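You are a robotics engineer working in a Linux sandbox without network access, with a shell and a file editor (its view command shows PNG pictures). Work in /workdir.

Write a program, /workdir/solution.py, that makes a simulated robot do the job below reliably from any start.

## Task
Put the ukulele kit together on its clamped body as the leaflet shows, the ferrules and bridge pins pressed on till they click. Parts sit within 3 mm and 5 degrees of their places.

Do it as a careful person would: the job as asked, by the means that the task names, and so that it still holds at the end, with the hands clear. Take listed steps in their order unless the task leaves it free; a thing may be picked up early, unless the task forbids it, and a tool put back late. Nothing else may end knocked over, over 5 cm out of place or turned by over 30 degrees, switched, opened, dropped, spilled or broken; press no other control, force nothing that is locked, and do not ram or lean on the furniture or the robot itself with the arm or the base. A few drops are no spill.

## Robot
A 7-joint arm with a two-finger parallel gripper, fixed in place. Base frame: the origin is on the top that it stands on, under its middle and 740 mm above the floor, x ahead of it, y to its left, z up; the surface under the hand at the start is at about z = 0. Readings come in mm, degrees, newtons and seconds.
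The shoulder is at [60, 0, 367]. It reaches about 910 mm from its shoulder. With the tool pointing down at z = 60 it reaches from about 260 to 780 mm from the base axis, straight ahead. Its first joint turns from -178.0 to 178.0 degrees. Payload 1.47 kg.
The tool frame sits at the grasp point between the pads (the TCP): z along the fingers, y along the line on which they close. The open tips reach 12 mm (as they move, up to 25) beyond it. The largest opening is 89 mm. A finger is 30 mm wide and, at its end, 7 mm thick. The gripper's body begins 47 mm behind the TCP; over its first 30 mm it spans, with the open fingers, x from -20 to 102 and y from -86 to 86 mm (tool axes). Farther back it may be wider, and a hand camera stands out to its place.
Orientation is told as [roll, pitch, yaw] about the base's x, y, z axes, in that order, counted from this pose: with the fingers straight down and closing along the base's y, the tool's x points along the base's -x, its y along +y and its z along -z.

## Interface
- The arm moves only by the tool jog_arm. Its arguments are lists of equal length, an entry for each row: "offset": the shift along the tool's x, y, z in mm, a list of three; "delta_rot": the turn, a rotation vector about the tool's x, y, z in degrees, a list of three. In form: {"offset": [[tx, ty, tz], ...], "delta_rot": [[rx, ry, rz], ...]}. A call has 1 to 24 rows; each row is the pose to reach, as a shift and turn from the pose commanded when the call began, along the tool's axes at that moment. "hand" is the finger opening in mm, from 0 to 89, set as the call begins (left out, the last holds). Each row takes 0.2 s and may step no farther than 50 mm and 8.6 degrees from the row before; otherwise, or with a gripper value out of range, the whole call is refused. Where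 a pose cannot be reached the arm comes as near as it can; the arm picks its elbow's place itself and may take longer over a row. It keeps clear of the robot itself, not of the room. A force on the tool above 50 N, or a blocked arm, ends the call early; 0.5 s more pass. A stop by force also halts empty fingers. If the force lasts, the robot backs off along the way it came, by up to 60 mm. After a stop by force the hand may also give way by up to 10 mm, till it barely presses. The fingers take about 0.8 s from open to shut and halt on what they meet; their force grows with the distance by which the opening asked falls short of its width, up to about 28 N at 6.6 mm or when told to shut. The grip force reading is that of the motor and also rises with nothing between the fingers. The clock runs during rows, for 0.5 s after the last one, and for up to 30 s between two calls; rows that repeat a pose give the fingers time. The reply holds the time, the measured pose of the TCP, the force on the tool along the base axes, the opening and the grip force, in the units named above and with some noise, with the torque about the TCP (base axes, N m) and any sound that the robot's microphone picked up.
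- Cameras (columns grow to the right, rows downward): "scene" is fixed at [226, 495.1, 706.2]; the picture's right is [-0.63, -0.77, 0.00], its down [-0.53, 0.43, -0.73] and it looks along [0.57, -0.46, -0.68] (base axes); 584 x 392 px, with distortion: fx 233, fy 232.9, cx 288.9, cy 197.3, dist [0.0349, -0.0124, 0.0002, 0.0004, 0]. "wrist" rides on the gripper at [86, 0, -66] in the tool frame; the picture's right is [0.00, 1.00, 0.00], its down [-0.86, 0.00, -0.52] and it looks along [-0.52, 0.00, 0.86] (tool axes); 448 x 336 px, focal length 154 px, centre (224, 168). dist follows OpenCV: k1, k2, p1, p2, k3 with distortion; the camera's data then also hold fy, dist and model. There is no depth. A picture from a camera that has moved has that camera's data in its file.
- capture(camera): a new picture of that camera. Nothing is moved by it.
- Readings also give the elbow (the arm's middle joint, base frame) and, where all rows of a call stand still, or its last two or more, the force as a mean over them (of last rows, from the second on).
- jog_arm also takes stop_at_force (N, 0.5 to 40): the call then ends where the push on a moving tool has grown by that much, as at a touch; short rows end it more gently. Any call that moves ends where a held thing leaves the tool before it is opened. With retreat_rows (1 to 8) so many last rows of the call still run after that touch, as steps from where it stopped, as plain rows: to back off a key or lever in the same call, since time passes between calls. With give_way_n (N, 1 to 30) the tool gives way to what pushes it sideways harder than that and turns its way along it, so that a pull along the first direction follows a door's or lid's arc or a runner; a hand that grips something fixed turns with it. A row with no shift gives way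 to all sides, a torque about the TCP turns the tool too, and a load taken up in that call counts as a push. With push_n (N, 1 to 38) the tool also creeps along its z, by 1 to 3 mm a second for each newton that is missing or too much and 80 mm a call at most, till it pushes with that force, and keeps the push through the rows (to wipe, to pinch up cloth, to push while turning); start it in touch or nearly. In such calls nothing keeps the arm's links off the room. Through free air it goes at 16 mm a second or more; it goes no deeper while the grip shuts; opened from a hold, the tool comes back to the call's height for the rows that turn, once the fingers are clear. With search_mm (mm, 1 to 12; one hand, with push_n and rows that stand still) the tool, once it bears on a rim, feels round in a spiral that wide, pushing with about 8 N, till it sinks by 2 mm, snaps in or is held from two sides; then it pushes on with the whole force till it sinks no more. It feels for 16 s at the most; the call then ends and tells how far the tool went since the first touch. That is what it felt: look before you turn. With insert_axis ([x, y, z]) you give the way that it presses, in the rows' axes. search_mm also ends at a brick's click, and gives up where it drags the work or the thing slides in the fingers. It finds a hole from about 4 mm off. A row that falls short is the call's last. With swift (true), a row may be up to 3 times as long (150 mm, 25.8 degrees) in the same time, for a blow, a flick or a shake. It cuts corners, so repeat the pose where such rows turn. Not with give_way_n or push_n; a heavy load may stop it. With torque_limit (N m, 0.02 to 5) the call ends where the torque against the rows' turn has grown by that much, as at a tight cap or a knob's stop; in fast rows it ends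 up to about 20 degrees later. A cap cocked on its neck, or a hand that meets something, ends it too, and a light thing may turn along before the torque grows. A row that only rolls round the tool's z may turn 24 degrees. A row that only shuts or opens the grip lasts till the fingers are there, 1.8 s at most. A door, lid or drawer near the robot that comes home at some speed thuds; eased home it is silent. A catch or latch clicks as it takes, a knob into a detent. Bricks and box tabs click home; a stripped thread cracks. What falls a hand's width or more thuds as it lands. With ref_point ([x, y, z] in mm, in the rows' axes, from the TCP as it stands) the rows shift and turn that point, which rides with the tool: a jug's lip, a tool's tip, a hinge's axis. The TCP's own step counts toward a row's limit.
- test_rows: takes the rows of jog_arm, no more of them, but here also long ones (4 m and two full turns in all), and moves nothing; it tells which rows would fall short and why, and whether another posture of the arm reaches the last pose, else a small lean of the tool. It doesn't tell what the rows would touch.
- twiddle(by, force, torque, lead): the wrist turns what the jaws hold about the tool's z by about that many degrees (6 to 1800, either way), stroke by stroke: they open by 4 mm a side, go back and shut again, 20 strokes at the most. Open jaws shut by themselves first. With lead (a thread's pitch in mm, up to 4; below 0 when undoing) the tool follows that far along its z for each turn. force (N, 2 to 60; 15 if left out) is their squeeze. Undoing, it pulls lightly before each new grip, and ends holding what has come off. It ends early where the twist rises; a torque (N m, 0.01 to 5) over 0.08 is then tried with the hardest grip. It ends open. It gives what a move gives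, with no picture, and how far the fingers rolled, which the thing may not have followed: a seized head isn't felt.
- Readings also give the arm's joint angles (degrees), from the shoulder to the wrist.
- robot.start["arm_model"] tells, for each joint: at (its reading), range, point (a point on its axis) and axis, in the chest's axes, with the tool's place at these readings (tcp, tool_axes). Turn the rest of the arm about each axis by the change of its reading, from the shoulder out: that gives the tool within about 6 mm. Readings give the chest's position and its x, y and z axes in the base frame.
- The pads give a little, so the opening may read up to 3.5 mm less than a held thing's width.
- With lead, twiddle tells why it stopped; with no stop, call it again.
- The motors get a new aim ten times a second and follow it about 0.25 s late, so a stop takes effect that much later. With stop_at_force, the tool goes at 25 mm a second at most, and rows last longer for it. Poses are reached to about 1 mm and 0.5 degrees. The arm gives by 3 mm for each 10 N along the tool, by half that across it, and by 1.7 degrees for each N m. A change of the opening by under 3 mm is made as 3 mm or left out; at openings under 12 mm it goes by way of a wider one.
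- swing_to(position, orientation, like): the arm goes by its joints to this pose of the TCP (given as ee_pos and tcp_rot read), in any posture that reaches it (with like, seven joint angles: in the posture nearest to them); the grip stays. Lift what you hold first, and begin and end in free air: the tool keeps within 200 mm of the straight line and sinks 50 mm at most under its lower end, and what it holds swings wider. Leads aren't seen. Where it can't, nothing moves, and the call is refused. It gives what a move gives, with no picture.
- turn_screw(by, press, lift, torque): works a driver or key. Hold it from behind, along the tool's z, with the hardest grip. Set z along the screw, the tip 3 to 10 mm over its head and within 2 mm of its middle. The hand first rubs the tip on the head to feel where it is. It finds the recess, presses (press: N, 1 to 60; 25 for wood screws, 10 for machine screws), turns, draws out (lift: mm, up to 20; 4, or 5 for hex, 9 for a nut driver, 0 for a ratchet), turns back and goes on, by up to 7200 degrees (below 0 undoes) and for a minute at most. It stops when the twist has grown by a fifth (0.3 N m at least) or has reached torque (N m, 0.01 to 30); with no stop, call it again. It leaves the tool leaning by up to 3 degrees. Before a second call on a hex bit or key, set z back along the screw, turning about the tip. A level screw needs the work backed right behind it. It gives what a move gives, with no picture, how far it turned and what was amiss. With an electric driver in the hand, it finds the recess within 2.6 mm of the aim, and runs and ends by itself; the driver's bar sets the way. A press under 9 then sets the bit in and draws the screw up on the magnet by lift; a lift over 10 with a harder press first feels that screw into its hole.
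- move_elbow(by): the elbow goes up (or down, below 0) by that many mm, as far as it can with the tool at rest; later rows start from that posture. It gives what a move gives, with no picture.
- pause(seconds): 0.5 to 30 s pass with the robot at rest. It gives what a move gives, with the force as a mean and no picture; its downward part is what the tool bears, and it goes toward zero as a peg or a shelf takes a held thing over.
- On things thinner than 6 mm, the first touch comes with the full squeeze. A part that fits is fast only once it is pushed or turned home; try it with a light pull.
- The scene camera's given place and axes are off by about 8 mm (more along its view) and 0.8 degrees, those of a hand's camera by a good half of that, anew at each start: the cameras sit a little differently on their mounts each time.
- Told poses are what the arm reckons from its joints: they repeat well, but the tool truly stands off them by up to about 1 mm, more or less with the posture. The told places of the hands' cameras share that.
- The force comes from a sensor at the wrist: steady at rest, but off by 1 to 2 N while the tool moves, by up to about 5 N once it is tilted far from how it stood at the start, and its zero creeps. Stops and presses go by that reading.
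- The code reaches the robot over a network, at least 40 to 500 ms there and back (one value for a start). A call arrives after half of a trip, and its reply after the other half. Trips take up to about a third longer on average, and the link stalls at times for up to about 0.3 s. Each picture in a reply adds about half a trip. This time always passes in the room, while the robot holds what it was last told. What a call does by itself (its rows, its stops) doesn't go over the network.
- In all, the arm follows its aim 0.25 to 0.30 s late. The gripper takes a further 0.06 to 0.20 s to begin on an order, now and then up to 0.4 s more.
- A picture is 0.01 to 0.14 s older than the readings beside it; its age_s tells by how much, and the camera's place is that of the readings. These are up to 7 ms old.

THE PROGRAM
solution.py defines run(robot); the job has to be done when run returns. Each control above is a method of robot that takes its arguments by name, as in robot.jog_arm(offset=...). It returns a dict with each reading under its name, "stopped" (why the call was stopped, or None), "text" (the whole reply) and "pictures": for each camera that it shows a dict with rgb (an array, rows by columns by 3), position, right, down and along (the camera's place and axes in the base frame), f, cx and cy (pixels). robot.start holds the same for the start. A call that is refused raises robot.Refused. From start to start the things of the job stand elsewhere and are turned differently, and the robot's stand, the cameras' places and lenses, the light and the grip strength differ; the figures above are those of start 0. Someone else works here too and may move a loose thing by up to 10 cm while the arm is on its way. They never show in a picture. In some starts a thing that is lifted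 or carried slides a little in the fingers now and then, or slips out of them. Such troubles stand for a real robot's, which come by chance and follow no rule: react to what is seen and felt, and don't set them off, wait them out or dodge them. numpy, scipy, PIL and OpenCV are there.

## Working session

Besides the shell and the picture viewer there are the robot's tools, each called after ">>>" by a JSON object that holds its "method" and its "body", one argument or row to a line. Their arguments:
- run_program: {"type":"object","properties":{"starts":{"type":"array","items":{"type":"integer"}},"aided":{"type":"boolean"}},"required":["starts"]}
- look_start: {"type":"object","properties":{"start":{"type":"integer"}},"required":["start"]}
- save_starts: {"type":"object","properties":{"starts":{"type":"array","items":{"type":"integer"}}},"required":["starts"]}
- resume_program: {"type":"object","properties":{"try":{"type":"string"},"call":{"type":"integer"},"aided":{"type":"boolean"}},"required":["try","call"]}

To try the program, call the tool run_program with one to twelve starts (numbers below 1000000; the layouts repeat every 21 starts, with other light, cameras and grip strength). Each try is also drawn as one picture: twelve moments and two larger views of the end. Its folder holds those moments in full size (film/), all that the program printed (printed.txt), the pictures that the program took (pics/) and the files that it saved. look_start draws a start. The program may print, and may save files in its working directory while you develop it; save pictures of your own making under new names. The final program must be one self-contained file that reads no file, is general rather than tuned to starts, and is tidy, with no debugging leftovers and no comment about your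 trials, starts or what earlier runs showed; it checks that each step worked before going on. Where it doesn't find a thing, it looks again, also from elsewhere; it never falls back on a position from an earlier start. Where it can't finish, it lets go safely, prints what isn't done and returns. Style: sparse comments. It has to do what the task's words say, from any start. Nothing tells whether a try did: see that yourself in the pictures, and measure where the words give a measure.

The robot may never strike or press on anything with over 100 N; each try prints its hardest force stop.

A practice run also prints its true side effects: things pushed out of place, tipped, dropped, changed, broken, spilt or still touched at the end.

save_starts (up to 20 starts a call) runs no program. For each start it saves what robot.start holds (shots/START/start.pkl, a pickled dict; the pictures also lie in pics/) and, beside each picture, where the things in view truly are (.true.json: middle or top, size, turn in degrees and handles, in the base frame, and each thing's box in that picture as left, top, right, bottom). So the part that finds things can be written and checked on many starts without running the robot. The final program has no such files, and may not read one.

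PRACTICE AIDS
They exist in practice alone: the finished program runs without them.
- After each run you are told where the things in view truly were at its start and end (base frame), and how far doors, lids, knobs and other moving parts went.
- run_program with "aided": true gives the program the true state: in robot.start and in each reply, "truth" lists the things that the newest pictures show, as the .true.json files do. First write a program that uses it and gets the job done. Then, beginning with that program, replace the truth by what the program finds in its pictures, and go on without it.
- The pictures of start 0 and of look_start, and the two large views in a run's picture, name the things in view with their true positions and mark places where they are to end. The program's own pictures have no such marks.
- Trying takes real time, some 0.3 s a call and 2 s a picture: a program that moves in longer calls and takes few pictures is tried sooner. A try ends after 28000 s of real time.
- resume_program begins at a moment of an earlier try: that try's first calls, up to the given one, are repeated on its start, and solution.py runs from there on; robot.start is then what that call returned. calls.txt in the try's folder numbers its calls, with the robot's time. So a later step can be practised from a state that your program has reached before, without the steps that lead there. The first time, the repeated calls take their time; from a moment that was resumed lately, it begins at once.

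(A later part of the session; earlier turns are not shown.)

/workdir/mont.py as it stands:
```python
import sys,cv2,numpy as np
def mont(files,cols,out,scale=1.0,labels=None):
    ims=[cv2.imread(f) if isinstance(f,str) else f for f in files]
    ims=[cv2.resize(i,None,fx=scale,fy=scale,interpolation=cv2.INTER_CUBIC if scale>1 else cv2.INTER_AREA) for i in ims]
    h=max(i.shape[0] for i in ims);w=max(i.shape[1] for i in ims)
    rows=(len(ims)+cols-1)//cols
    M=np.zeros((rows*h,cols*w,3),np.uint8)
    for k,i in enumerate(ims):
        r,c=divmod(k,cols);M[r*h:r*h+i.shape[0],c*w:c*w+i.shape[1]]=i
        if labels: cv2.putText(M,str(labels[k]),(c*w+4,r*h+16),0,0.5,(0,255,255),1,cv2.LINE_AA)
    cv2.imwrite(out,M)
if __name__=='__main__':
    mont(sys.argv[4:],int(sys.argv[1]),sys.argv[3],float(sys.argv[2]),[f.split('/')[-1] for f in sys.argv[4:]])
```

```bash
cd /workdir; cat src/p6_job.py; cat dev_tail.py; cat t2.py; cat lg.sh
```

```text
# ---------------------------------------------------------------- the job

LEANS = (0, 8, -8, 16, -16, 24, -24, 32, -32)
TIPPING_LEAN = 58
TRIAL_SHIFTS = [(0, 0), (0, 0), (-0.8, 0), (0.8, 0), (0, 0.8), (0, -0.8), (-1.6, 0), (1.6, 0), (-2.5, 0), (2.5, 0)]
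ATTEMPTS = 6


def sideways(tool, x, y, z=0.0):
    """The tool pose shifted level along its own x and y, and up."""
    along_y = unit(tool[:3, 1] * (1, 1, 0))
    return at(*(x * np.cross(Z, along_y) + y * along_y + z * Z)) @ tool


def opening_for(grip):
    return min(89.0, grip.width + 12)


def tools_for(grips):
    """(cost, grip, tool pose in the part's frame) for each way to apply the grips."""
    options = [(grip.cost + abs(lean - grip.lean) / 6, grip, tool_for(grip, lean)) for grip in grips for lean in LEANS
               if not grip.turns or lean <= grip.lean + 8]
    return [option for option in options if option[2] is not None]


class Job(Bench):
    def __init__(self, robot):
        super().__init__(robot)
        self.held = self.pinch = None
        self.missed = []

    def seat(self, step):
        return self.pose_of(step.base) @ step.seat

    # ------------------------------------------------------------ taking a part

    def choose(self, name, seat=None):
        """The grip and the tool's pose on the part that suit where it lies and, if given, its seat."""
        (part, pose), options = self.thing(name), []
        for cost, grip, tool in tools_for(part.grips):
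            placing = 0 if seat is None else strain(seat @ tool)
            for spin in range(0, 360, part.symmetry):
                pick = pose @ at(yaw=spin) @ tool
                total = cost + placing + strain(pick) + 0.5 * (spin == part.symmetry == 180)
                if total < np.inf:
                    roll = abs(polar(pick)[3] - (180 if seat is None else polar(seat @ tool)[3]))
                    again = sum(gap(pick, other)[0] < 15 and abs(pick[:3, 1] @ other[:3, 1]) > 0.8 for other in self.missed)
                    total += min(strain(sideways(pick, -60, 0, 30)), 2) / 4 + roll / 400 + 2 * again
                    options.append((total, grip, tool, spin))
        boxes = self.obstacles(name)
        for total, grip, tool, spin in sorted(options, key=lambda option: option[0])[:200]:
            hand = hand_cloud(opening_for(grip))
            ends = [at(z=3) @ place @ tool for place in (pose @ at(yaw=spin), seat) if place is not None]
            if all(clearance(boxes, hand, end) > 1.2 and clearance(boxes, hand[hand[:, 2] < -30], end) > 6
                   for end in ends):
                note("choose", round(total, 2), tuple(grip), spin, *[polar(end).round() for end in ends])  #DEV
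                known = self.stock if name in self.stock else self.where
                known[name] = part, known[name][1] @ at(yaw=spin)
                return grip, tool
        return None

    def peek(self, hover, x, y):
        """A picture from beside the hover pose."""
        shifts = itertools.product((1, 0.6, 0.3), (8, 40, 80), (1, -1) if y else (1,))
        options = [(k / 2, sideways(hover, x * share, y * side, rise)) for k, (share, rise, side) in enumerate(shifts)]
        return [self.arm.look()] if self.visit(options, 6) else []

    def sight(self, name, grip, tool):
        """Hovers over the part and measures it from close by."""
        anchor, views = HOLDER.name if name in self.stock else name, []
        for _ in range(3):
            part, pose = self.thing(name)
            hover, pinch = at(z=grip.depth + 14) @ pose @ tool, apply(pose, (grip.x, grip.y, 0))
            if not views:
                eye = apply(hover, self.arm.mount[:3, 3]) - pinch
                views = self.peek(hover, -np.hypot(*eye[:2]) * (0.4 if length_of(part) > 150 else 0.9), 0)
            self.travel(hover)
            views.append(self.arm.look())
            model, before = self.where[anchor]
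            fit = measure(model, self.screened(views, anchor), before, (4,) + FINE, apply(inv(before), pinch))
            note("source", fit.share, fit.count, delta(before, fit.pose), fit.pose[:3, 3]); keep(name + "_src", views, source=fit.pose, item=pose)  #DEV
            if fit.share < 0.6 or support(model.edges, views[-1:], fit.pose) < 0.5:
                raise Moved(f"the {anchor} is not where it was")
            spin = wrap(yaw_of(before) - yaw_of(fit.pose)) if model.symmetry < 30 else 0
            if model is ROSETTE:
                spin = carving_angle(views[0], fit.pose)
            self.where[anchor] = model, fit.pose @ at(yaw=spin)
            if gap(self.pose_of(name), pose)[0] < 4:
                break
        pose = self.pose_of(name)
        if name in self.stock:
            spread = (0.5, 0.5, 0.1, 0.1, 0.1, 0.01 if part.symmetry < 180 else 0.5)
            fit = refine(part.edges, self.screened(views, name), pose, spread)
            note("item", fit.share, fit.count, support(part.edges, views[-1:], fit.pose), delta(pose, fit.pose))  #DEV
            if fit.share < 0.5 or support(part.edges, views[-1:], fit.pose) < 0.4:
                self.forget(name, pose[:3, 3])
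                raise Trouble(f"the {name} is not in the holder")
            pose = levelled(fit.pose)
        return pose

    def pick(self, name, grip, tool):
        """Takes the part and lifts it."""
        arm, part = self.arm, self.thing(name)[0]
        arm.fingers(opening_for(grip))
        pose = self.sight(name, grip, tool)
        arm.settle(at(z=grip.depth + 5) @ pose @ tool, within=0.5, hop=6)
        arm.nudge(pose @ tool, 2, stop_at_force=7)
        note("at", delta(pose @ tool, arm.pose), arm.force)  #DEV
        if gap(arm.pose, pose @ tool)[0] > 2.2:
            self.missed.append(pose @ tool)
            raise Moved(f"the fingers met something on the way to the {name}")
        arm.fingers(0)
        note("closed", arm.width, arm.reading["gripper_force"], arm.force)  #DEV
        if abs(arm.width - grip.width) > 2.5:
            self.missed.append(pose @ tool)
            raise Moved(f"the fingers did not get hold of the {name}")
        held = inv(arm.pose) @ pose
        held[1, 3] -= apply(held, (grip.x, grip.y, 0))[1]
        self.forget(name, pose[:3, 3])
        self.pinch = apply(held, (grip.x, grip.y, -grip.depth / 2))
        self.hold(part, held)
        arm.grasp = arm.width
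        arm.shift((0, 0, 22), 3)

    def hold(self, part, held):
        self.held, self.load = held, moved(held, part.boxes)

    def release(self):
        self.arm.grasp, self.held, self.load = None, None, []
        self.arm.fingers(min(89, max(self.arm.width + 8, 14)))
        self.arm.shift((0, 0, 18), 5)

    def put_down(self, name, part, lean=None):
        """Sets the held part on a free piece of the table. With lean, the tool leans so that it tips over."""
        arm, boxes, points, options = self.arm, self.obstacles(), self.points(), []
        spots = apply(self.body, [(x, y, -60) for x in range(-480, 401, 30) for y in range(-210, 151, 30)])
        dx, dy, _ = (spots - SHOULDER).T
        costs = (120 / np.clip(box_distance(boxes, spots), 1, 120) + np.abs(np.hypot(dx, dy) - 480) / 120
                 + 2 * ramp(np.abs(np.degrees(np.arctan2(dy, dx))), 60, 90)
                 + np.linalg.norm(spots - arm.pose[:3, 3], axis=1) / 600)
        attitude = inv(self.held) if lean is None else turn(Y * lean) @ DOWN @ at(*-self.pinch)
        regrip = self.held @ tool_for(part.grips[0])
        for k, yaw in itertools.product(np.argsort(costs)[:30], ALL_ROUND):
            tool = at(*spots[k], yaw) @ attitude
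            tool[2, 3] += 14 - apply(tool, points)[:, 2].min()
            if box_distance(boxes, apply(tool, [-170 * Z, -247 * Z])).min() > 90:
                options.append((costs[k] + (0 if lean else min(strain(tool @ regrip), 3)), tool))
        if not self.visit(options, 10):
            raise Trouble(f"there is no room to set the {name} down")
        arm.touch(22)
        arm.shift((0, 0, 0.5))
        pose, pinch = arm.pose @ self.held, apply(arm.pose, self.pinch)
        note("put down", polar(arm.pose).round(), pinch)  #DEV
        self.release()
        self.last_seen[name] = pinch
        if lean is None:
            self.where[name] = part, levelled(pose)

    def find(self, step):
        self.arm.fingers(89)
        if step.name in self.stock:
            self.find_large(HOLDER)
        elif step.part.name in FALLEN:
            self.find_small(step.name, step.part)
        else:
            self.find_large(step.part)

    def fetch(self, step, search):
        """Gets the part into the hand, held as its seat needs it."""
        for _ in range(5):
            if search or step.name not in self.stock:
                self.find(step)
            part = self.thing(step.name)[0]
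            choice = self.choose(step.name, self.seat(step)) if part is step.part else None
            if choice:
                self.pick(step.name, *choice)
                return
            choice = self.choose(step.name)
            if not choice:
                raise Trouble(f"the {step.name} cannot be reached")
            self.pick(step.name, *choice)
            self.put_down(step.name, part, TIPPING_LEAN if choice[0].turns else None)
        raise Trouble(f"the {step.name} could not be turned upright")

    # ------------------------------------------------------------ putting it in

    def sight_frame(self):
        """A frame at the pinch, with z along the camera's line of sight and y along the pads' travel."""
        sight = self.pinch - self.arm.mount[:3, 3]
        return at(*self.pinch) @ turn(Y * np.degrees(np.arctan2(sight[0], sight[2])))

    def in_hand(self, part, view):
        """Measures how the part has slid along the pads. A small one shows that only across the line of sight."""
        frame, length = self.sight_frame(), length_of(part)
        group, start, view.blockers = placed(inv(frame) @ self.held, part.edges), view.tool @ frame, view.hand
        spread = ((0.8, 0.3, 0.02, 0.3, 0.7, 0.3) if length < 60 else
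                  (0.5, 0.5, 0.5, 0.6, 0.7, 0.6) if length < 150 else (0.6, 0.5, 0.6, 0.7, 1.5, 0.7))
        fit = refine(group, [view], start, spread)
        if fit.share < 0.8:
            slides = itertools.product(np.arange(-5, 5.1, 1 if length < 150 else 1.25),
                                       (0,) if length < 60 else np.arange(-5, 5.1, 2.5),
                                       (0,) if length < 60 else np.arange(-10, 10.1, 2 if length > 150 else 5))
            guesses = [(np.linalg.norm([x, z, swing / 4]), start @ at(x, 0, z) @ turn(Y * swing)) for x, z, swing in slides]
            guesses.sort(key=lambda g: g[0] / 100 - support(group, [view], g[1], 1.1))
            for _, guess in guesses[:3]:
                other = refine(group, [view], guess, spread)
                if other.share > max(fit.share + 0.08, 0.6):
                    fit = other
        note("in hand", fit.share, fit.count, delta(start, fit.pose)); keep(part.name + "_hand", [view], before=self.held, pinch=self.pinch)  #DEV
        if fit.share > 0.45:
            self.hold(part, frame @ inv(start) @ fit.pose @ inv(frame) @ self.held)

    def above(self, seat, height):
        return at(z=height) @ seat @ inv(self.held)

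    def proud(self, seat):
        return (self.arm.pose @ self.held)[2, 3] - seat[2, 3]

    def aim_at_seat(self, step):
        """Hovers over the seat and measures it and the held part in the same picture."""
        views = self.peek(self.above(self.seat(step), step.entry + 12), *step.peek)
        if views:
            self.in_hand(step.part, views[0])
        self.travel(self.above(self.seat(step), step.entry + 12))
        views.append(self.arm.look())
        self.in_hand(step.part, views[-1])
        base = self.pose_of(step.base)
        fit = refine(step.socket, self.screened(views, step.base), base, (1.5, 1.5, 0.7, 0.1, 0.1, 0.3),
                     pivot=step.seat[:3, 3])
        note("socket", fit.share, fit.count, fit.doubt[:3], delta(base @ step.seat, fit.pose @ step.seat)); keep(step.name + "_sock", views, held=self.held, base=fit.pose)  #DEV
        return (fit.pose if fit.share > 0.55 else base) @ step.seat

    def gauge(self, step, seat):
        """Touches the part down beside its socket, to feel the slide that the camera cannot see."""
        arm, start = self.arm, self.above(seat, step.entry + 5)
        aside = (sideways(start, *step.rim) - start)[:3, 3]
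        arm.line(at(*aside * np.sign(aside @ seat[:3, 0] + 0.01)) @ start, 4)
        if arm.touch(10, 2.5):
            error = self.proud(seat) - step.entry
            note("gauge", error, arm.force)  #DEV
            sight = self.sight_frame()[:3, 2]
            way = sight / (arm.pose[2, :3] @ sight) if abs(error) > 0.9 else arm.pose[2, :3]
            self.hold(step.part, at(*-error * way) @ self.held)
        arm.shift((0, 0, 6), 3)

    def lower(self, step, seat):
        """Lowers the part in stages, yielding to side forces."""
        arm = self.arm
        arm.wait()
        free, clicks = arm.force, arm.clicks
        left, aside, stalls = step.entry + 2.5, seat[:3, 3] - (arm.pose @ self.held)[:3, 3], 0
        for stage in range(14):
            goal = seat.copy()
            goal[:3, 3] = (arm.pose @ self.held)[:3, 3] + (*aside[:2], -min(8, left + 4))
            arm.nudge(goal @ inv(self.held), 0.8, stop_at_force=3 if step.clicks or not stage else 8)
            arm.wait()
            if length_of(step.part) > 150:
                self.in_hand(step.part, arm.look())
            before, left = left, self.proud(seat)
            note("down", delta(seat, arm.pose @ self.held), (arm.force - free) @ seat[:3, :3])  #DEV
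            stalls += before - left < 1
            if left < 1.4 or stalls == 2 or step.clicks and before - left < 6.5:
                break
            force = (arm.force - free) * (1, 1, 0)
            aside = np.clip(force / 6, -0.5, 0.5) * (np.linalg.norm(force) > 0.6)
        if step.part is PIN:
            arm.push(6, free)
            if self.proud(seat) < step.loose and arm.clicks == clicks:
                arm.push(19, free)

    def insert(self, step):
        arm, seat = self.arm, self.aim_at_seat(step)
        if step.rim:
            self.gauge(step, seat)
        for x, y in TRIAL_SHIFTS:
            target = sideways(self.above(seat, 0), x, y) @ self.held
            arm.settle(self.above(target, step.entry + 2.5), self.held[:3, 3])
            note("settled", (x, y), delta(at(z=step.entry + 2.5) @ seat, arm.pose @ self.held))  #DEV
            self.lower(step, target)
            if self.proud(seat) < step.loose:
                self.release()
                self.where[step.name] = step.part, seat
                return
            arm.shift((0, 0, step.entry + 8 - self.proud(seat)), 2)
            self.in_hand(step.part, arm.look())
        raise Trouble(f"the {step.name} would not go in")

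    def press(self, step, clicks):
        """Pushes the part home with the fingertips, and checks its height."""
        arm, seat = self.arm, self.pose_of(step.name)
        arm.fingers(step.presses[0].width)
        hover = at(z=10) @ seat
        if not self.visit([(cost * 1.5, hover @ tool) for cost, _, tool in tools_for(step.presses)], 0.3):
            raise Trouble(f"the {step.name} cannot be pressed")
        arm.settle(arm.aim, (0, 0, 25), 0.35 if step.clicks else 1, 5)
        arm.wait()
        free = arm.force
        arm.touch(14)
        for force in (30, 38) if step.clicks else (6, 22):
            arm.push(force, free)
            height = self.tip_height(step, seat)
            note("press", force, arm.width, height)  #DEV
            if arm.clicks > clicks if step.clicks else height < 1.5:
                break
        if step.part is FERRULE:
            arm.fingers(16)
        arm.shift((0, 0, 45), 9)
        if step.clicks and arm.clicks == clicks:
            raise Trouble(f"the {step.name} did not click")
        if not step.clicks and abs(height) > 2.2:
            raise Trouble(f"the {step.name} does not sit flush")

    def tip_height(self, step, seat):
        tips = apply(self.arm.pose, [(x, 0, tip_depth(self.arm.width)) for x in (15, -15)])
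        return tips[:, 2].min() - seat[2, 3] + step.presses[0].depth

    def in_place(self, step, views):
        """Whether the views show the part in its seat; if so, notes just where."""
        part, seat = step.part, self.seat(step)
        spread = (1, 1, 0.3, 0.1, 0.1, 0.01 if part.symmetry < 180 else 0.5)
        fits = [refine(part.edges, self.screened(views, step.name), at(z=rise) @ seat, spread)
                for rise in ((0, 3, 6) if part is PIN else (0,))]
        fit = max(fits, key=lambda f: f.share)
        spin = carving_angle(views[-1], fit.pose) if part is ROSETTE else 0
        note("in place", step.name, fit.share, fit.count, delta(seat, fit.pose), spin); keep(step.name + "_done", views, seat=seat)  #DEV
        if fit.share < 0.55 or np.hypot(*(fit.pose - seat)[:2, 3]) > 2.3 or abs(spin) > 4:
            return False
        self.where[step.name] = part, seat if step.clicks else levelled(fit.pose)
        return True

    def inspect(self, step):
        self.arm.fingers(89)
        views = self.look_round(apply(self.seat(step), middle_of(step.part)), 150 + length_of(step.part) / 3, 2)
        return bool(views) and self.in_place(step, views)

    def free_hand(self, step):
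        """After a mishap: sets down what is still held, and draws the hand back."""
        arm = self.arm
        for _ in range(2):
            if arm.grasp:
                try:
                    arm.shift((0, 0, step.entry + 15), 4)
                    self.put_down(step.name, step.part)
                except Trouble as trouble:
                    note("free hand:", trouble)  #DEV
                    continue
        if arm.grasp:
            arm.touch(arm.pose[2, 3])
        if self.held is not None:
            self.last_seen[step.name] = apply(arm.pose @ self.held, middle_of(step.part))
        self.release()

    def fit_part(self, step):
        clicks, search, self.missed = self.arm.clicks, False, []
        placed_before = 0
        for attempt in range(ATTEMPTS):
            try:
                near = step.name in self.where or np.linalg.norm(
                    self.last_seen.get(step.name, SHOULDER) - apply(self.seat(step), middle_of(step.part))) < 50
                if not (attempt and near and placed_before < 2 and self.inspect(step)):
                    placed_before = 0
                    self.fetch(step, search)
                    self.insert(step)
                placed_before += 1
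                if not (step.clicks and self.arm.clicks > clicks):
                    self.press(step, clicks)
                if step.clicks:
                    return
                self.arm.wait()
                if self.in_place(step, [self.arm.look()]) or self.inspect(step):
                    return
                raise Trouble(f"the {step.name} is not in its place")
            except Trouble as trouble:
                note("TROUBLE", trouble); print(step.name, "-", trouble)  #DEV
                reason, search = trouble, isinstance(trouble, Moved)
                self.free_hand(step)
        raise reason

    def prepare(self, steps):
        self.arm.shift((0, 0, max(0, 330 - self.arm.pose[2, 3])))
        self.find_body()
        self.calibrate()
        self.survey([NECK, FRETBOARD, BRIDGE, ROSETTE, HOLDER])
        for name, boxes in RESTS.items():
            if name in self.where:
                self.fixtures = self.fixtures + moved(self.pose_of(name), boxes)
        slots = {name: iter(poses) for name, poses in IN_HOLDER.items()}
        self.stock = {step.name: (step.part, next(slots[step.part.name])) for step in steps if step.part.name in slots}

    def withdraw(self):
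        self.arm.fingers(89)
        self.arm.shift((0, 0, max(0, 260 - self.arm.pose[2, 3])))


def run(robot):
    job, steps, failed = Job(robot), leaflet(), []
    job.prepare(steps)
    for step in steps:
        if ONLY and step.name not in ONLY: continue  #DEV
        note("=====", step.name, job.arm.reading["time_s"]); DEV.update(step=step.name, job=job)  #DEV
        if step.base in failed:
            failed.append(step.name)
            continue
        try:
            job.fit_part(step)
        except Trouble:
            failed.append(step.name)
    job.withdraw()
    print("failed:", failed)


import pickle, time
np.set_printoptions(suppress=True, precision=2, linewidth=220, floatmode="fixed")
_kept = [0]
DEV = {}
_log = open('log.txt', 'w')
def note(*a):
    print(*[round(float(x), 2) if isinstance(x, (float, np.floating)) else x for x in a], flush=True, file=_log)
def delta(a, b):
    d = inv(a) @ b
    return np.r_[d[:3, 3], rotvec_of(d)]
def keep(name, views, **more):
    out = []
    for v in views:
        d = {k: x for k, x in v.__dict__.items() if k not in ("light", "rgb", "blockers", "hand")}
        d["rgb"] = v.rgb.astype(np.uint8); d["blockers"] = [tuple(b) for b in v.blockers]; d["hand"] = [tuple(b) for b in v.hand]
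        out.append(d)
    _kept[0] += 1
    pickle.dump(dict(views=out, **more), open(f"k{_kept[0]:03d}_{name.replace(' ', '')}.pkl", "wb"))
from ol import *
import json
for r in (170,200,250,300,400,500,600,700):
    print(r,[np.array([round(strain(unpolar([0,r,z,roll,0,L])),1) for L in (-30,-15,0,15,30,46)]).tolist() for z,roll in ((30,180),(30,90),(30,120))])
class R: pass
def fake(n):
    r=R(); r.start=pickle.load(open(f'shots/{n}/start.pkl','rb')); j=Job(r)
    J=pickle.load(open('jig0.pkl','rb'))[n]; j.note_body(at(J[0],J[1],65.7,J[2])); return j
j=fake(13); j.where['bridge']=BRIDGE,at(172,-10,9,-21); st=[s for s in leaflet() if s.name=='bridge'][0]
seat=j.seat(st); boxes=j.obstacles('bridge')
for c,g,t in tools_for(BRIDGE.grips):
    p=j.pose_of('bridge')@t; h=hand_cloud(opening_for(g)); e=at(z=3)@p
    if strain(p)<np.inf: print(g.yaw,polar(p).round(),round(strain(p),1),round(strain(seat@t),1),[round(clearance([b],h,e)) for b in OWN_BOXES],round(clearance(boxes,h[h[:,2]<-30],e)))
# usage: lg.sh run_start [awk step regex]
sed 's/np.float64//g; s/array//g; s/  */ /g; s/\[ /[/g; s/-0\.00/0/g; s/0\.00/0/g' /workdir/runs/$1/log.txt | cut -c1-${W:-170} | awk -v r="${2:-.}" '/=====/{p=($0~r)} p'
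```

```bash
cd /workdir
ls runs; ls runs/016_start3 | head -50; tail -5 runs/016_start3/calls.txt; cat runs/016_start3/printed.txt | tail -30; cat ol.py
```

```text
002_start1
003_start3
004_start3
005_start3
006_start18
007_start13
008_start1
008_start11
008_start13
009_start3
010_start3
011_start0
011_start18
011_start3
012_start0
012_start10
012_start13
012_start18
012_start3
012_start7
013_start18
013_start3
014_start0
014_start1
014_start2
014_start4
014_start5
014_start6
014_start7
014_start8
015_start1
016_start2
016_start3
016_start8
017_start5
017_start8
018_start13
018_start2
018_start4
018_start6
calls.txt
film
film.png
k001_ferrule1_src.pkl
k002_lieferrule1.pkl
k003_ferrule2_src.pkl
k004_lieferrule2.pkl
k005_ferrule3_src.pkl
k006_lieferrule3.pkl
k007_ferrule4_src.pkl
k008_lieferrule4.pkl
k009_bridgepin1_src.pkl
k010_liebridgepin1.pkl
k011_bridgepin2_src.pkl
k012_liebridgepin2.pkl
k013_nut_src.pkl
k014_lienut.pkl
k015_saddle_src.pkl
k016_liesaddle.pkl
log.txt
pics
printed.txt
solution.py
594 899.1 s jog_arm
595 900.0 s jog_arm
596 901.6 s swing_to
597 902.9 s jog_arm
598 903.1 s capture
# offline helpers
import pickle,glob,sys
exec(''.join(open('/workdir/src/'+f+'.py').read() for f in 'p1_base p2_kit p2b_steps p3_vision p4_arm p5_job p6_job'.split()))
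from mont import mont
np.set_printoptions(suppress=True,precision=2,linewidth=200)
HE={'005_start3':[-1.93,-2.5,1.63,.08,-.11,-.4],'004_start3':[-1.93,-2.5,1.63,.08,-.11,-.4],'006_start18':[1.06,1.43,-.77,-.05,-.03,.05]}
def old(run,pat):
    out=[]
    for f in sorted(glob.glob(f'/workdir/runs/{run}/{pat}.pkl')):
        x=pickle.load(open(f,'rb')); v=View(x['pic'],twist(HE[run])); v.name=f.split('/')[-1][:-4]
        T=at(*x['ee']); T[:3,:3]=Rotation.from_euler('xyz',x['rot'],degrees=True).as_matrix(); v.tool=T@DOWN
        v.blockers=moved(v.tool,hand_boxes(89,1.5)); out.append(v)
    return out
def ortho(v,frame,xr,yr,s,ticks=0,gain=1):
    xs=np.arange(xr[0],xr[1],1/s);ys=np.arange(yr[1],yr[0],-1/s)
    g=apply(frame,np.stack(np.meshgrid(xs,ys,[0.]),-1)[:,:,0])
    uv=v.pixels(apply(inv(v.pose),g)).astype(np.float32)
    im=cv2.remap(v.rgb[:,:,::-1].astype(np.uint8),uv[...,0],uv[...,1],cv2.INTER_CUBIC)
    if gain!=1: im=(255*(im/255.)**(1/gain)).astype(np.uint8)
    if ticks:
        for x in range(int(np.ceil(xr[0]/ticks))*ticks,int(xr[1]),ticks):
            for y in range(int(np.ceil(yr[0]/ticks))*ticks,int(yr[1]),ticks):
                cv2.circle(im,(int(round((x-xr[0])*s)),int(round((yr[1]-y)*s))),1,(0,255,0),-1)
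    return im
def overlay(v,items,s=4,crop=None,gain=1):
    im=cv2.resize(v.rgb[:,:,::-1].astype(np.uint8),None,fx=s,fy=s,interpolation=cv2.INTER_CUBIC)
    if gain!=1: im=(255*(im/255.)**(1/gain)).astype(np.uint8)
    allp=[]
    for group,pose in items:
        m=v.match(group,pose,2)
        if m is None: continue
        uv=v.pixels(apply(inv(v.pose)@pose,m.point)); allp.append(uv)
        for p,e,w in zip(uv,m.error,m.weight):
            cv2.circle(im,tuple(int(round(c*16)) for c in (p+.5)*s-.5),16,(0,255,0) if abs(e)<.8 and w>.35 else (0,0,255),-1,cv2.LINE_AA,4)
    if crop is not None:
        if np.isscalar(crop): crop=(crop,crop)
        if len(crop)==2:
            a=np.concatenate(allp) if allp else np.array([[224,168]]); c=(a.min(0)+a.max(0))/2; crop=(c[0]-crop[0]/2,c[1]-crop[1]/2,*crop)
        x,y,w,h=[int(k) for k in crop]; x=int(np.clip(x,0,448-w)); y=int(np.clip(y,0,336-h)); im=im[y*s:(y+h)*s,x*s:(x+w)*s]
    return im
def kept(run,name,k=-1):
    f=sorted(glob.glob(f'/workdir/runs/{run}/k*_{name}.pkl'))[k]; d=pickle.load(open(f,'rb')); vs=[]
    for x in d['views']:
        v=View.__new__(View); v.__dict__.update(x); v.rgb=v.rgb.astype(np.float32); v.light=(v.rgb/255)**2.2; v.blockers=[Box(*b) for b in v.blockers]; v.hand=[Box(*b) for b in x.get('hand',[])]; vs.append(v)
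    d['views']=vs; return d
def delta(a,b):
    d=inv(a)@b; return np.r_[d[:3,3],rotvec_of(d)]
def note(*a): print(*a)
def keep(*a,**k): pass
```

```bash
cd /workdir; tail -60 runs/016_start3/solution.py | head -45; cat runs/016_start3/log.txt | cut -c1-160 | tail -30
```

```text
def delta(a, b):
    d = inv(a) @ b
    return np.r_[d[:3, 3], rotvec_of(d)]
def keep(name, views, **more):
    out = []
    for v in views:
        d = {k: x for k, x in v.__dict__.items() if k not in ("light", "rgb", "blockers", "hand")}
        d["rgb"] = v.rgb.astype(np.uint8); d["blockers"] = [tuple(b) for b in v.blockers]; d["hand"] = [tuple(b) for b in v.hand]
        out.append(d)
    _kept[0] += 1
    pickle.dump(dict(views=out, **more), open(f"k{_kept[0]:03d}_{name.replace(' ', '')}.pkl", "wb"))
ONLY = []
def run(robot):
    job, steps = Job(robot), leaflet()
    job.prepare(steps); arm = job.arm
    boxes = job.obstacles()
    grid = apply(job.body, [(x, y, -65) for x in range(-520, 421, 10) for y in range(-230, 171, 10)])
    rad = np.hypot(*(grid - SHOULDER)[:, :2].T)
    room = box_distance(boxes, grid + 8 * Z)
    # compliance
    for r in (200, 260, 340, 450, 560, 660):
        k = np.argmax(np.where(abs(rad - r) < 12, room, -1))
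        note("compliance", r, room[k])
        if room[k] < 40: continue
        arm.fingers(0)
        p = polar(at(*grid[k]) @ DOWN); p[2:] = 40, 180, 0, 0
        if not job.visit([(0, unpolar(p))], 5): continue
        arm.shift((0, 0, -25), 1, stop_at_force=2); arm.wait(); arm.shift((0, 0, 1)); arm.wait()
        f0, p0, a0 = arm.force, arm.pose, arm.aim
        R = at(yaw=p[0])[:3, :3]
        for i in range(9):
            f = arm.force - f0
            arm.jog([at(*(f[:2] * 0.15), -min(2, max(0, (24 - f[2]) * 0.3))) @ arm.aim] * 3); arm.wait()
            note(" ", (arm.aim - a0)[:3, 3] @ R, (arm.pose - p0)[:3, 3] @ R, (arm.force - f0) @ R, round(arm.reading["joint angles"][2]))
        arm.shift((0, 0, 30), 5)
    by = {s.name: s for s in steps}
    for name, lean, h in (("ferrule 1", 0, 3), ("ferrule 2", 55, 25), ("ferrule 3", 55, 90), ("ferrule 4", 30, 90), ("bridge pin 1", 20, 20), ("bridge pin 2", 0, 90), ("nut", 30, 90), ("saddle", 20, 60)):
        note("=====", name)
        try:
            held = job.pick(by[name])
        except Trouble as t:
            note("TROUBLE", t); continue
        k = np.argmax(np.where(abs(rad - 450) < 130, room, -1)); spot = grid[k]
        room = np.minimum(room, np.linalg.norm(grid - spot, axis=1) * 1.2)
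        opts = [(0, at(*spot[:2], h + 35, yaw) @ turn(Y * lean) @ DOWN) for yaw in range(0, 360, 20)]
source 0.99 85 [ 0.33 -0.31  0.03  0.00 -0.01  0.01] [ 372.26 -244.26   12.87]
item 0.78 27 [ 0.08 -0.27  0.01  0.00 -0.00  0.00]
at [-0.02 -0.15  0.79 -0.10  0.10  0.03] [ 0.00 -0.20  0.70]
closed 8.6 28.1 [ 0.00 -0.10  0.70]
  straighten 0 [-11.00  -2.00 -72.00 159.00  -6.00  22.00  23.00] [-69.00  -1.00 -12.00 159.00  -1.00  22.00  19.00]
  !! 721.4 ['heard: thud'] None 40.2 [ 109.80 -321.30  124.50]
truth {'name': 'bridge pin', 'centre': [113.0, -330.0, 4.0], 'size': [8.0, 8.0, 19.0], 'yaw': -100.0, 'tilt': 90, 'foot_top_z': [-2.0, 10.0]} [ 110.10 -321.53  
  straighten 0 [-142.00   26.00   50.00  148.00  -23.00   28.00   60.00] [-99.00  16.00  14.00 149.00  14.00  27.00  32.00]
  straighten 20 [-41.00  42.00 -42.00 174.00 -26.00 -58.00  32.00] [-80.00  31.00  -2.00 176.00  -2.00 -52.00   1.00]
  straighten 0 [-132.00   20.00   40.00  151.00  -43.00   18.00  -91.00] [ -89.00   14.00    4.00  153.00   -5.00   13.00 -120.00]
===== nut
choose 0.44 (0, 0, 4.5, 90, 5.9, 0, 0) 0 [-36.00 453.00  48.00 282.00   0.00   0.00] [ 69.00 382.00  48.00 107.00   0.00  -0.00]
source 0.99 355 [-0.14  0.47 -0.09  0.03  0.07  0.02] [ 372.33 -243.77   12.78]
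item 1.0 109 [-0.13 -0.04  0.00  0.00 -0.00 -0.39]
at [ 0.03  0.69 -0.12 -0.10  0.00 -0.14] [-0.10 -0.10  0.60]
closed 5.9 27.2 [-0.10 -0.10  0.70]
  !! 793.9 ['heard: thud'] None 40.2 [ 230.10 -322.00  125.30]
truth {'name': 'bone nut', 'centre': [237.0, -324.0, 3.0], 'size': [6.0, 35.0, 10.0], 'yaw': -146.0, 'tilt': 90, 'foot_top_z': [0.0, 6.0]} [ 230.10 -321.56    0
  straighten 20 [ -8.00  53.00 -56.00 167.00 -39.00 -59.00  52.00] [-50.00  30.00 -14.00 171.00  -9.00 -46.00   9.00]
  straighten 0 [-115.00   27.00   44.00  143.00  -48.00   25.00  -87.00] [ -64.00   18.00   -0.00  146.00   -1.00   17.00 -122.00]
===== saddle
choose 1.64 (0, 0, 5.3, 0, 53.8, -5, 0) 0 [-36.00 482.00  47.00 191.00  -0.00   8.00] [ 93.00 450.00  38.00  69.00  -0.00   8.00]
source 1.0 463 [ 0.38  0.11  0.14 -0.03 -0.06 -0.03] [ 372.73 -243.83   12.92]
item 0.93 102 [-0.17 -0.11 -0.01 -0.03 -0.00 -0.04]
at [ 0.20 -0.01  0.06 -0.40  0.20 -0.01] [-0.20  0.00  0.80]
closed 53.8 27.6 [-0.20  0.20  1.10]
  !! 863.9 ['heard: thud'] None 88.9 [ 350.00 -371.30  154.80]
truth {'name': 'bone saddle', 'centre': [359.0, -378.0, 6.0], 'size': [3.0, 54.0, 12.0], 'yaw': -39.0, 'tilt': 0, 'foot_top_z': [0.0, 12.0]} [ 350.09 -371.59   
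  straighten 20 [-14.00  41.00 -47.00 147.00 -48.00 -37.00  54.00] [-48.00  29.00  -6.00 153.00  -6.00 -27.00   6.00]
  straighten 0 [-90.00  37.00  36.00 120.00 -39.00  34.00 -95.00] [ -60.00   30.00    6.00  122.00   -7.00   28.00 -117.00]
```

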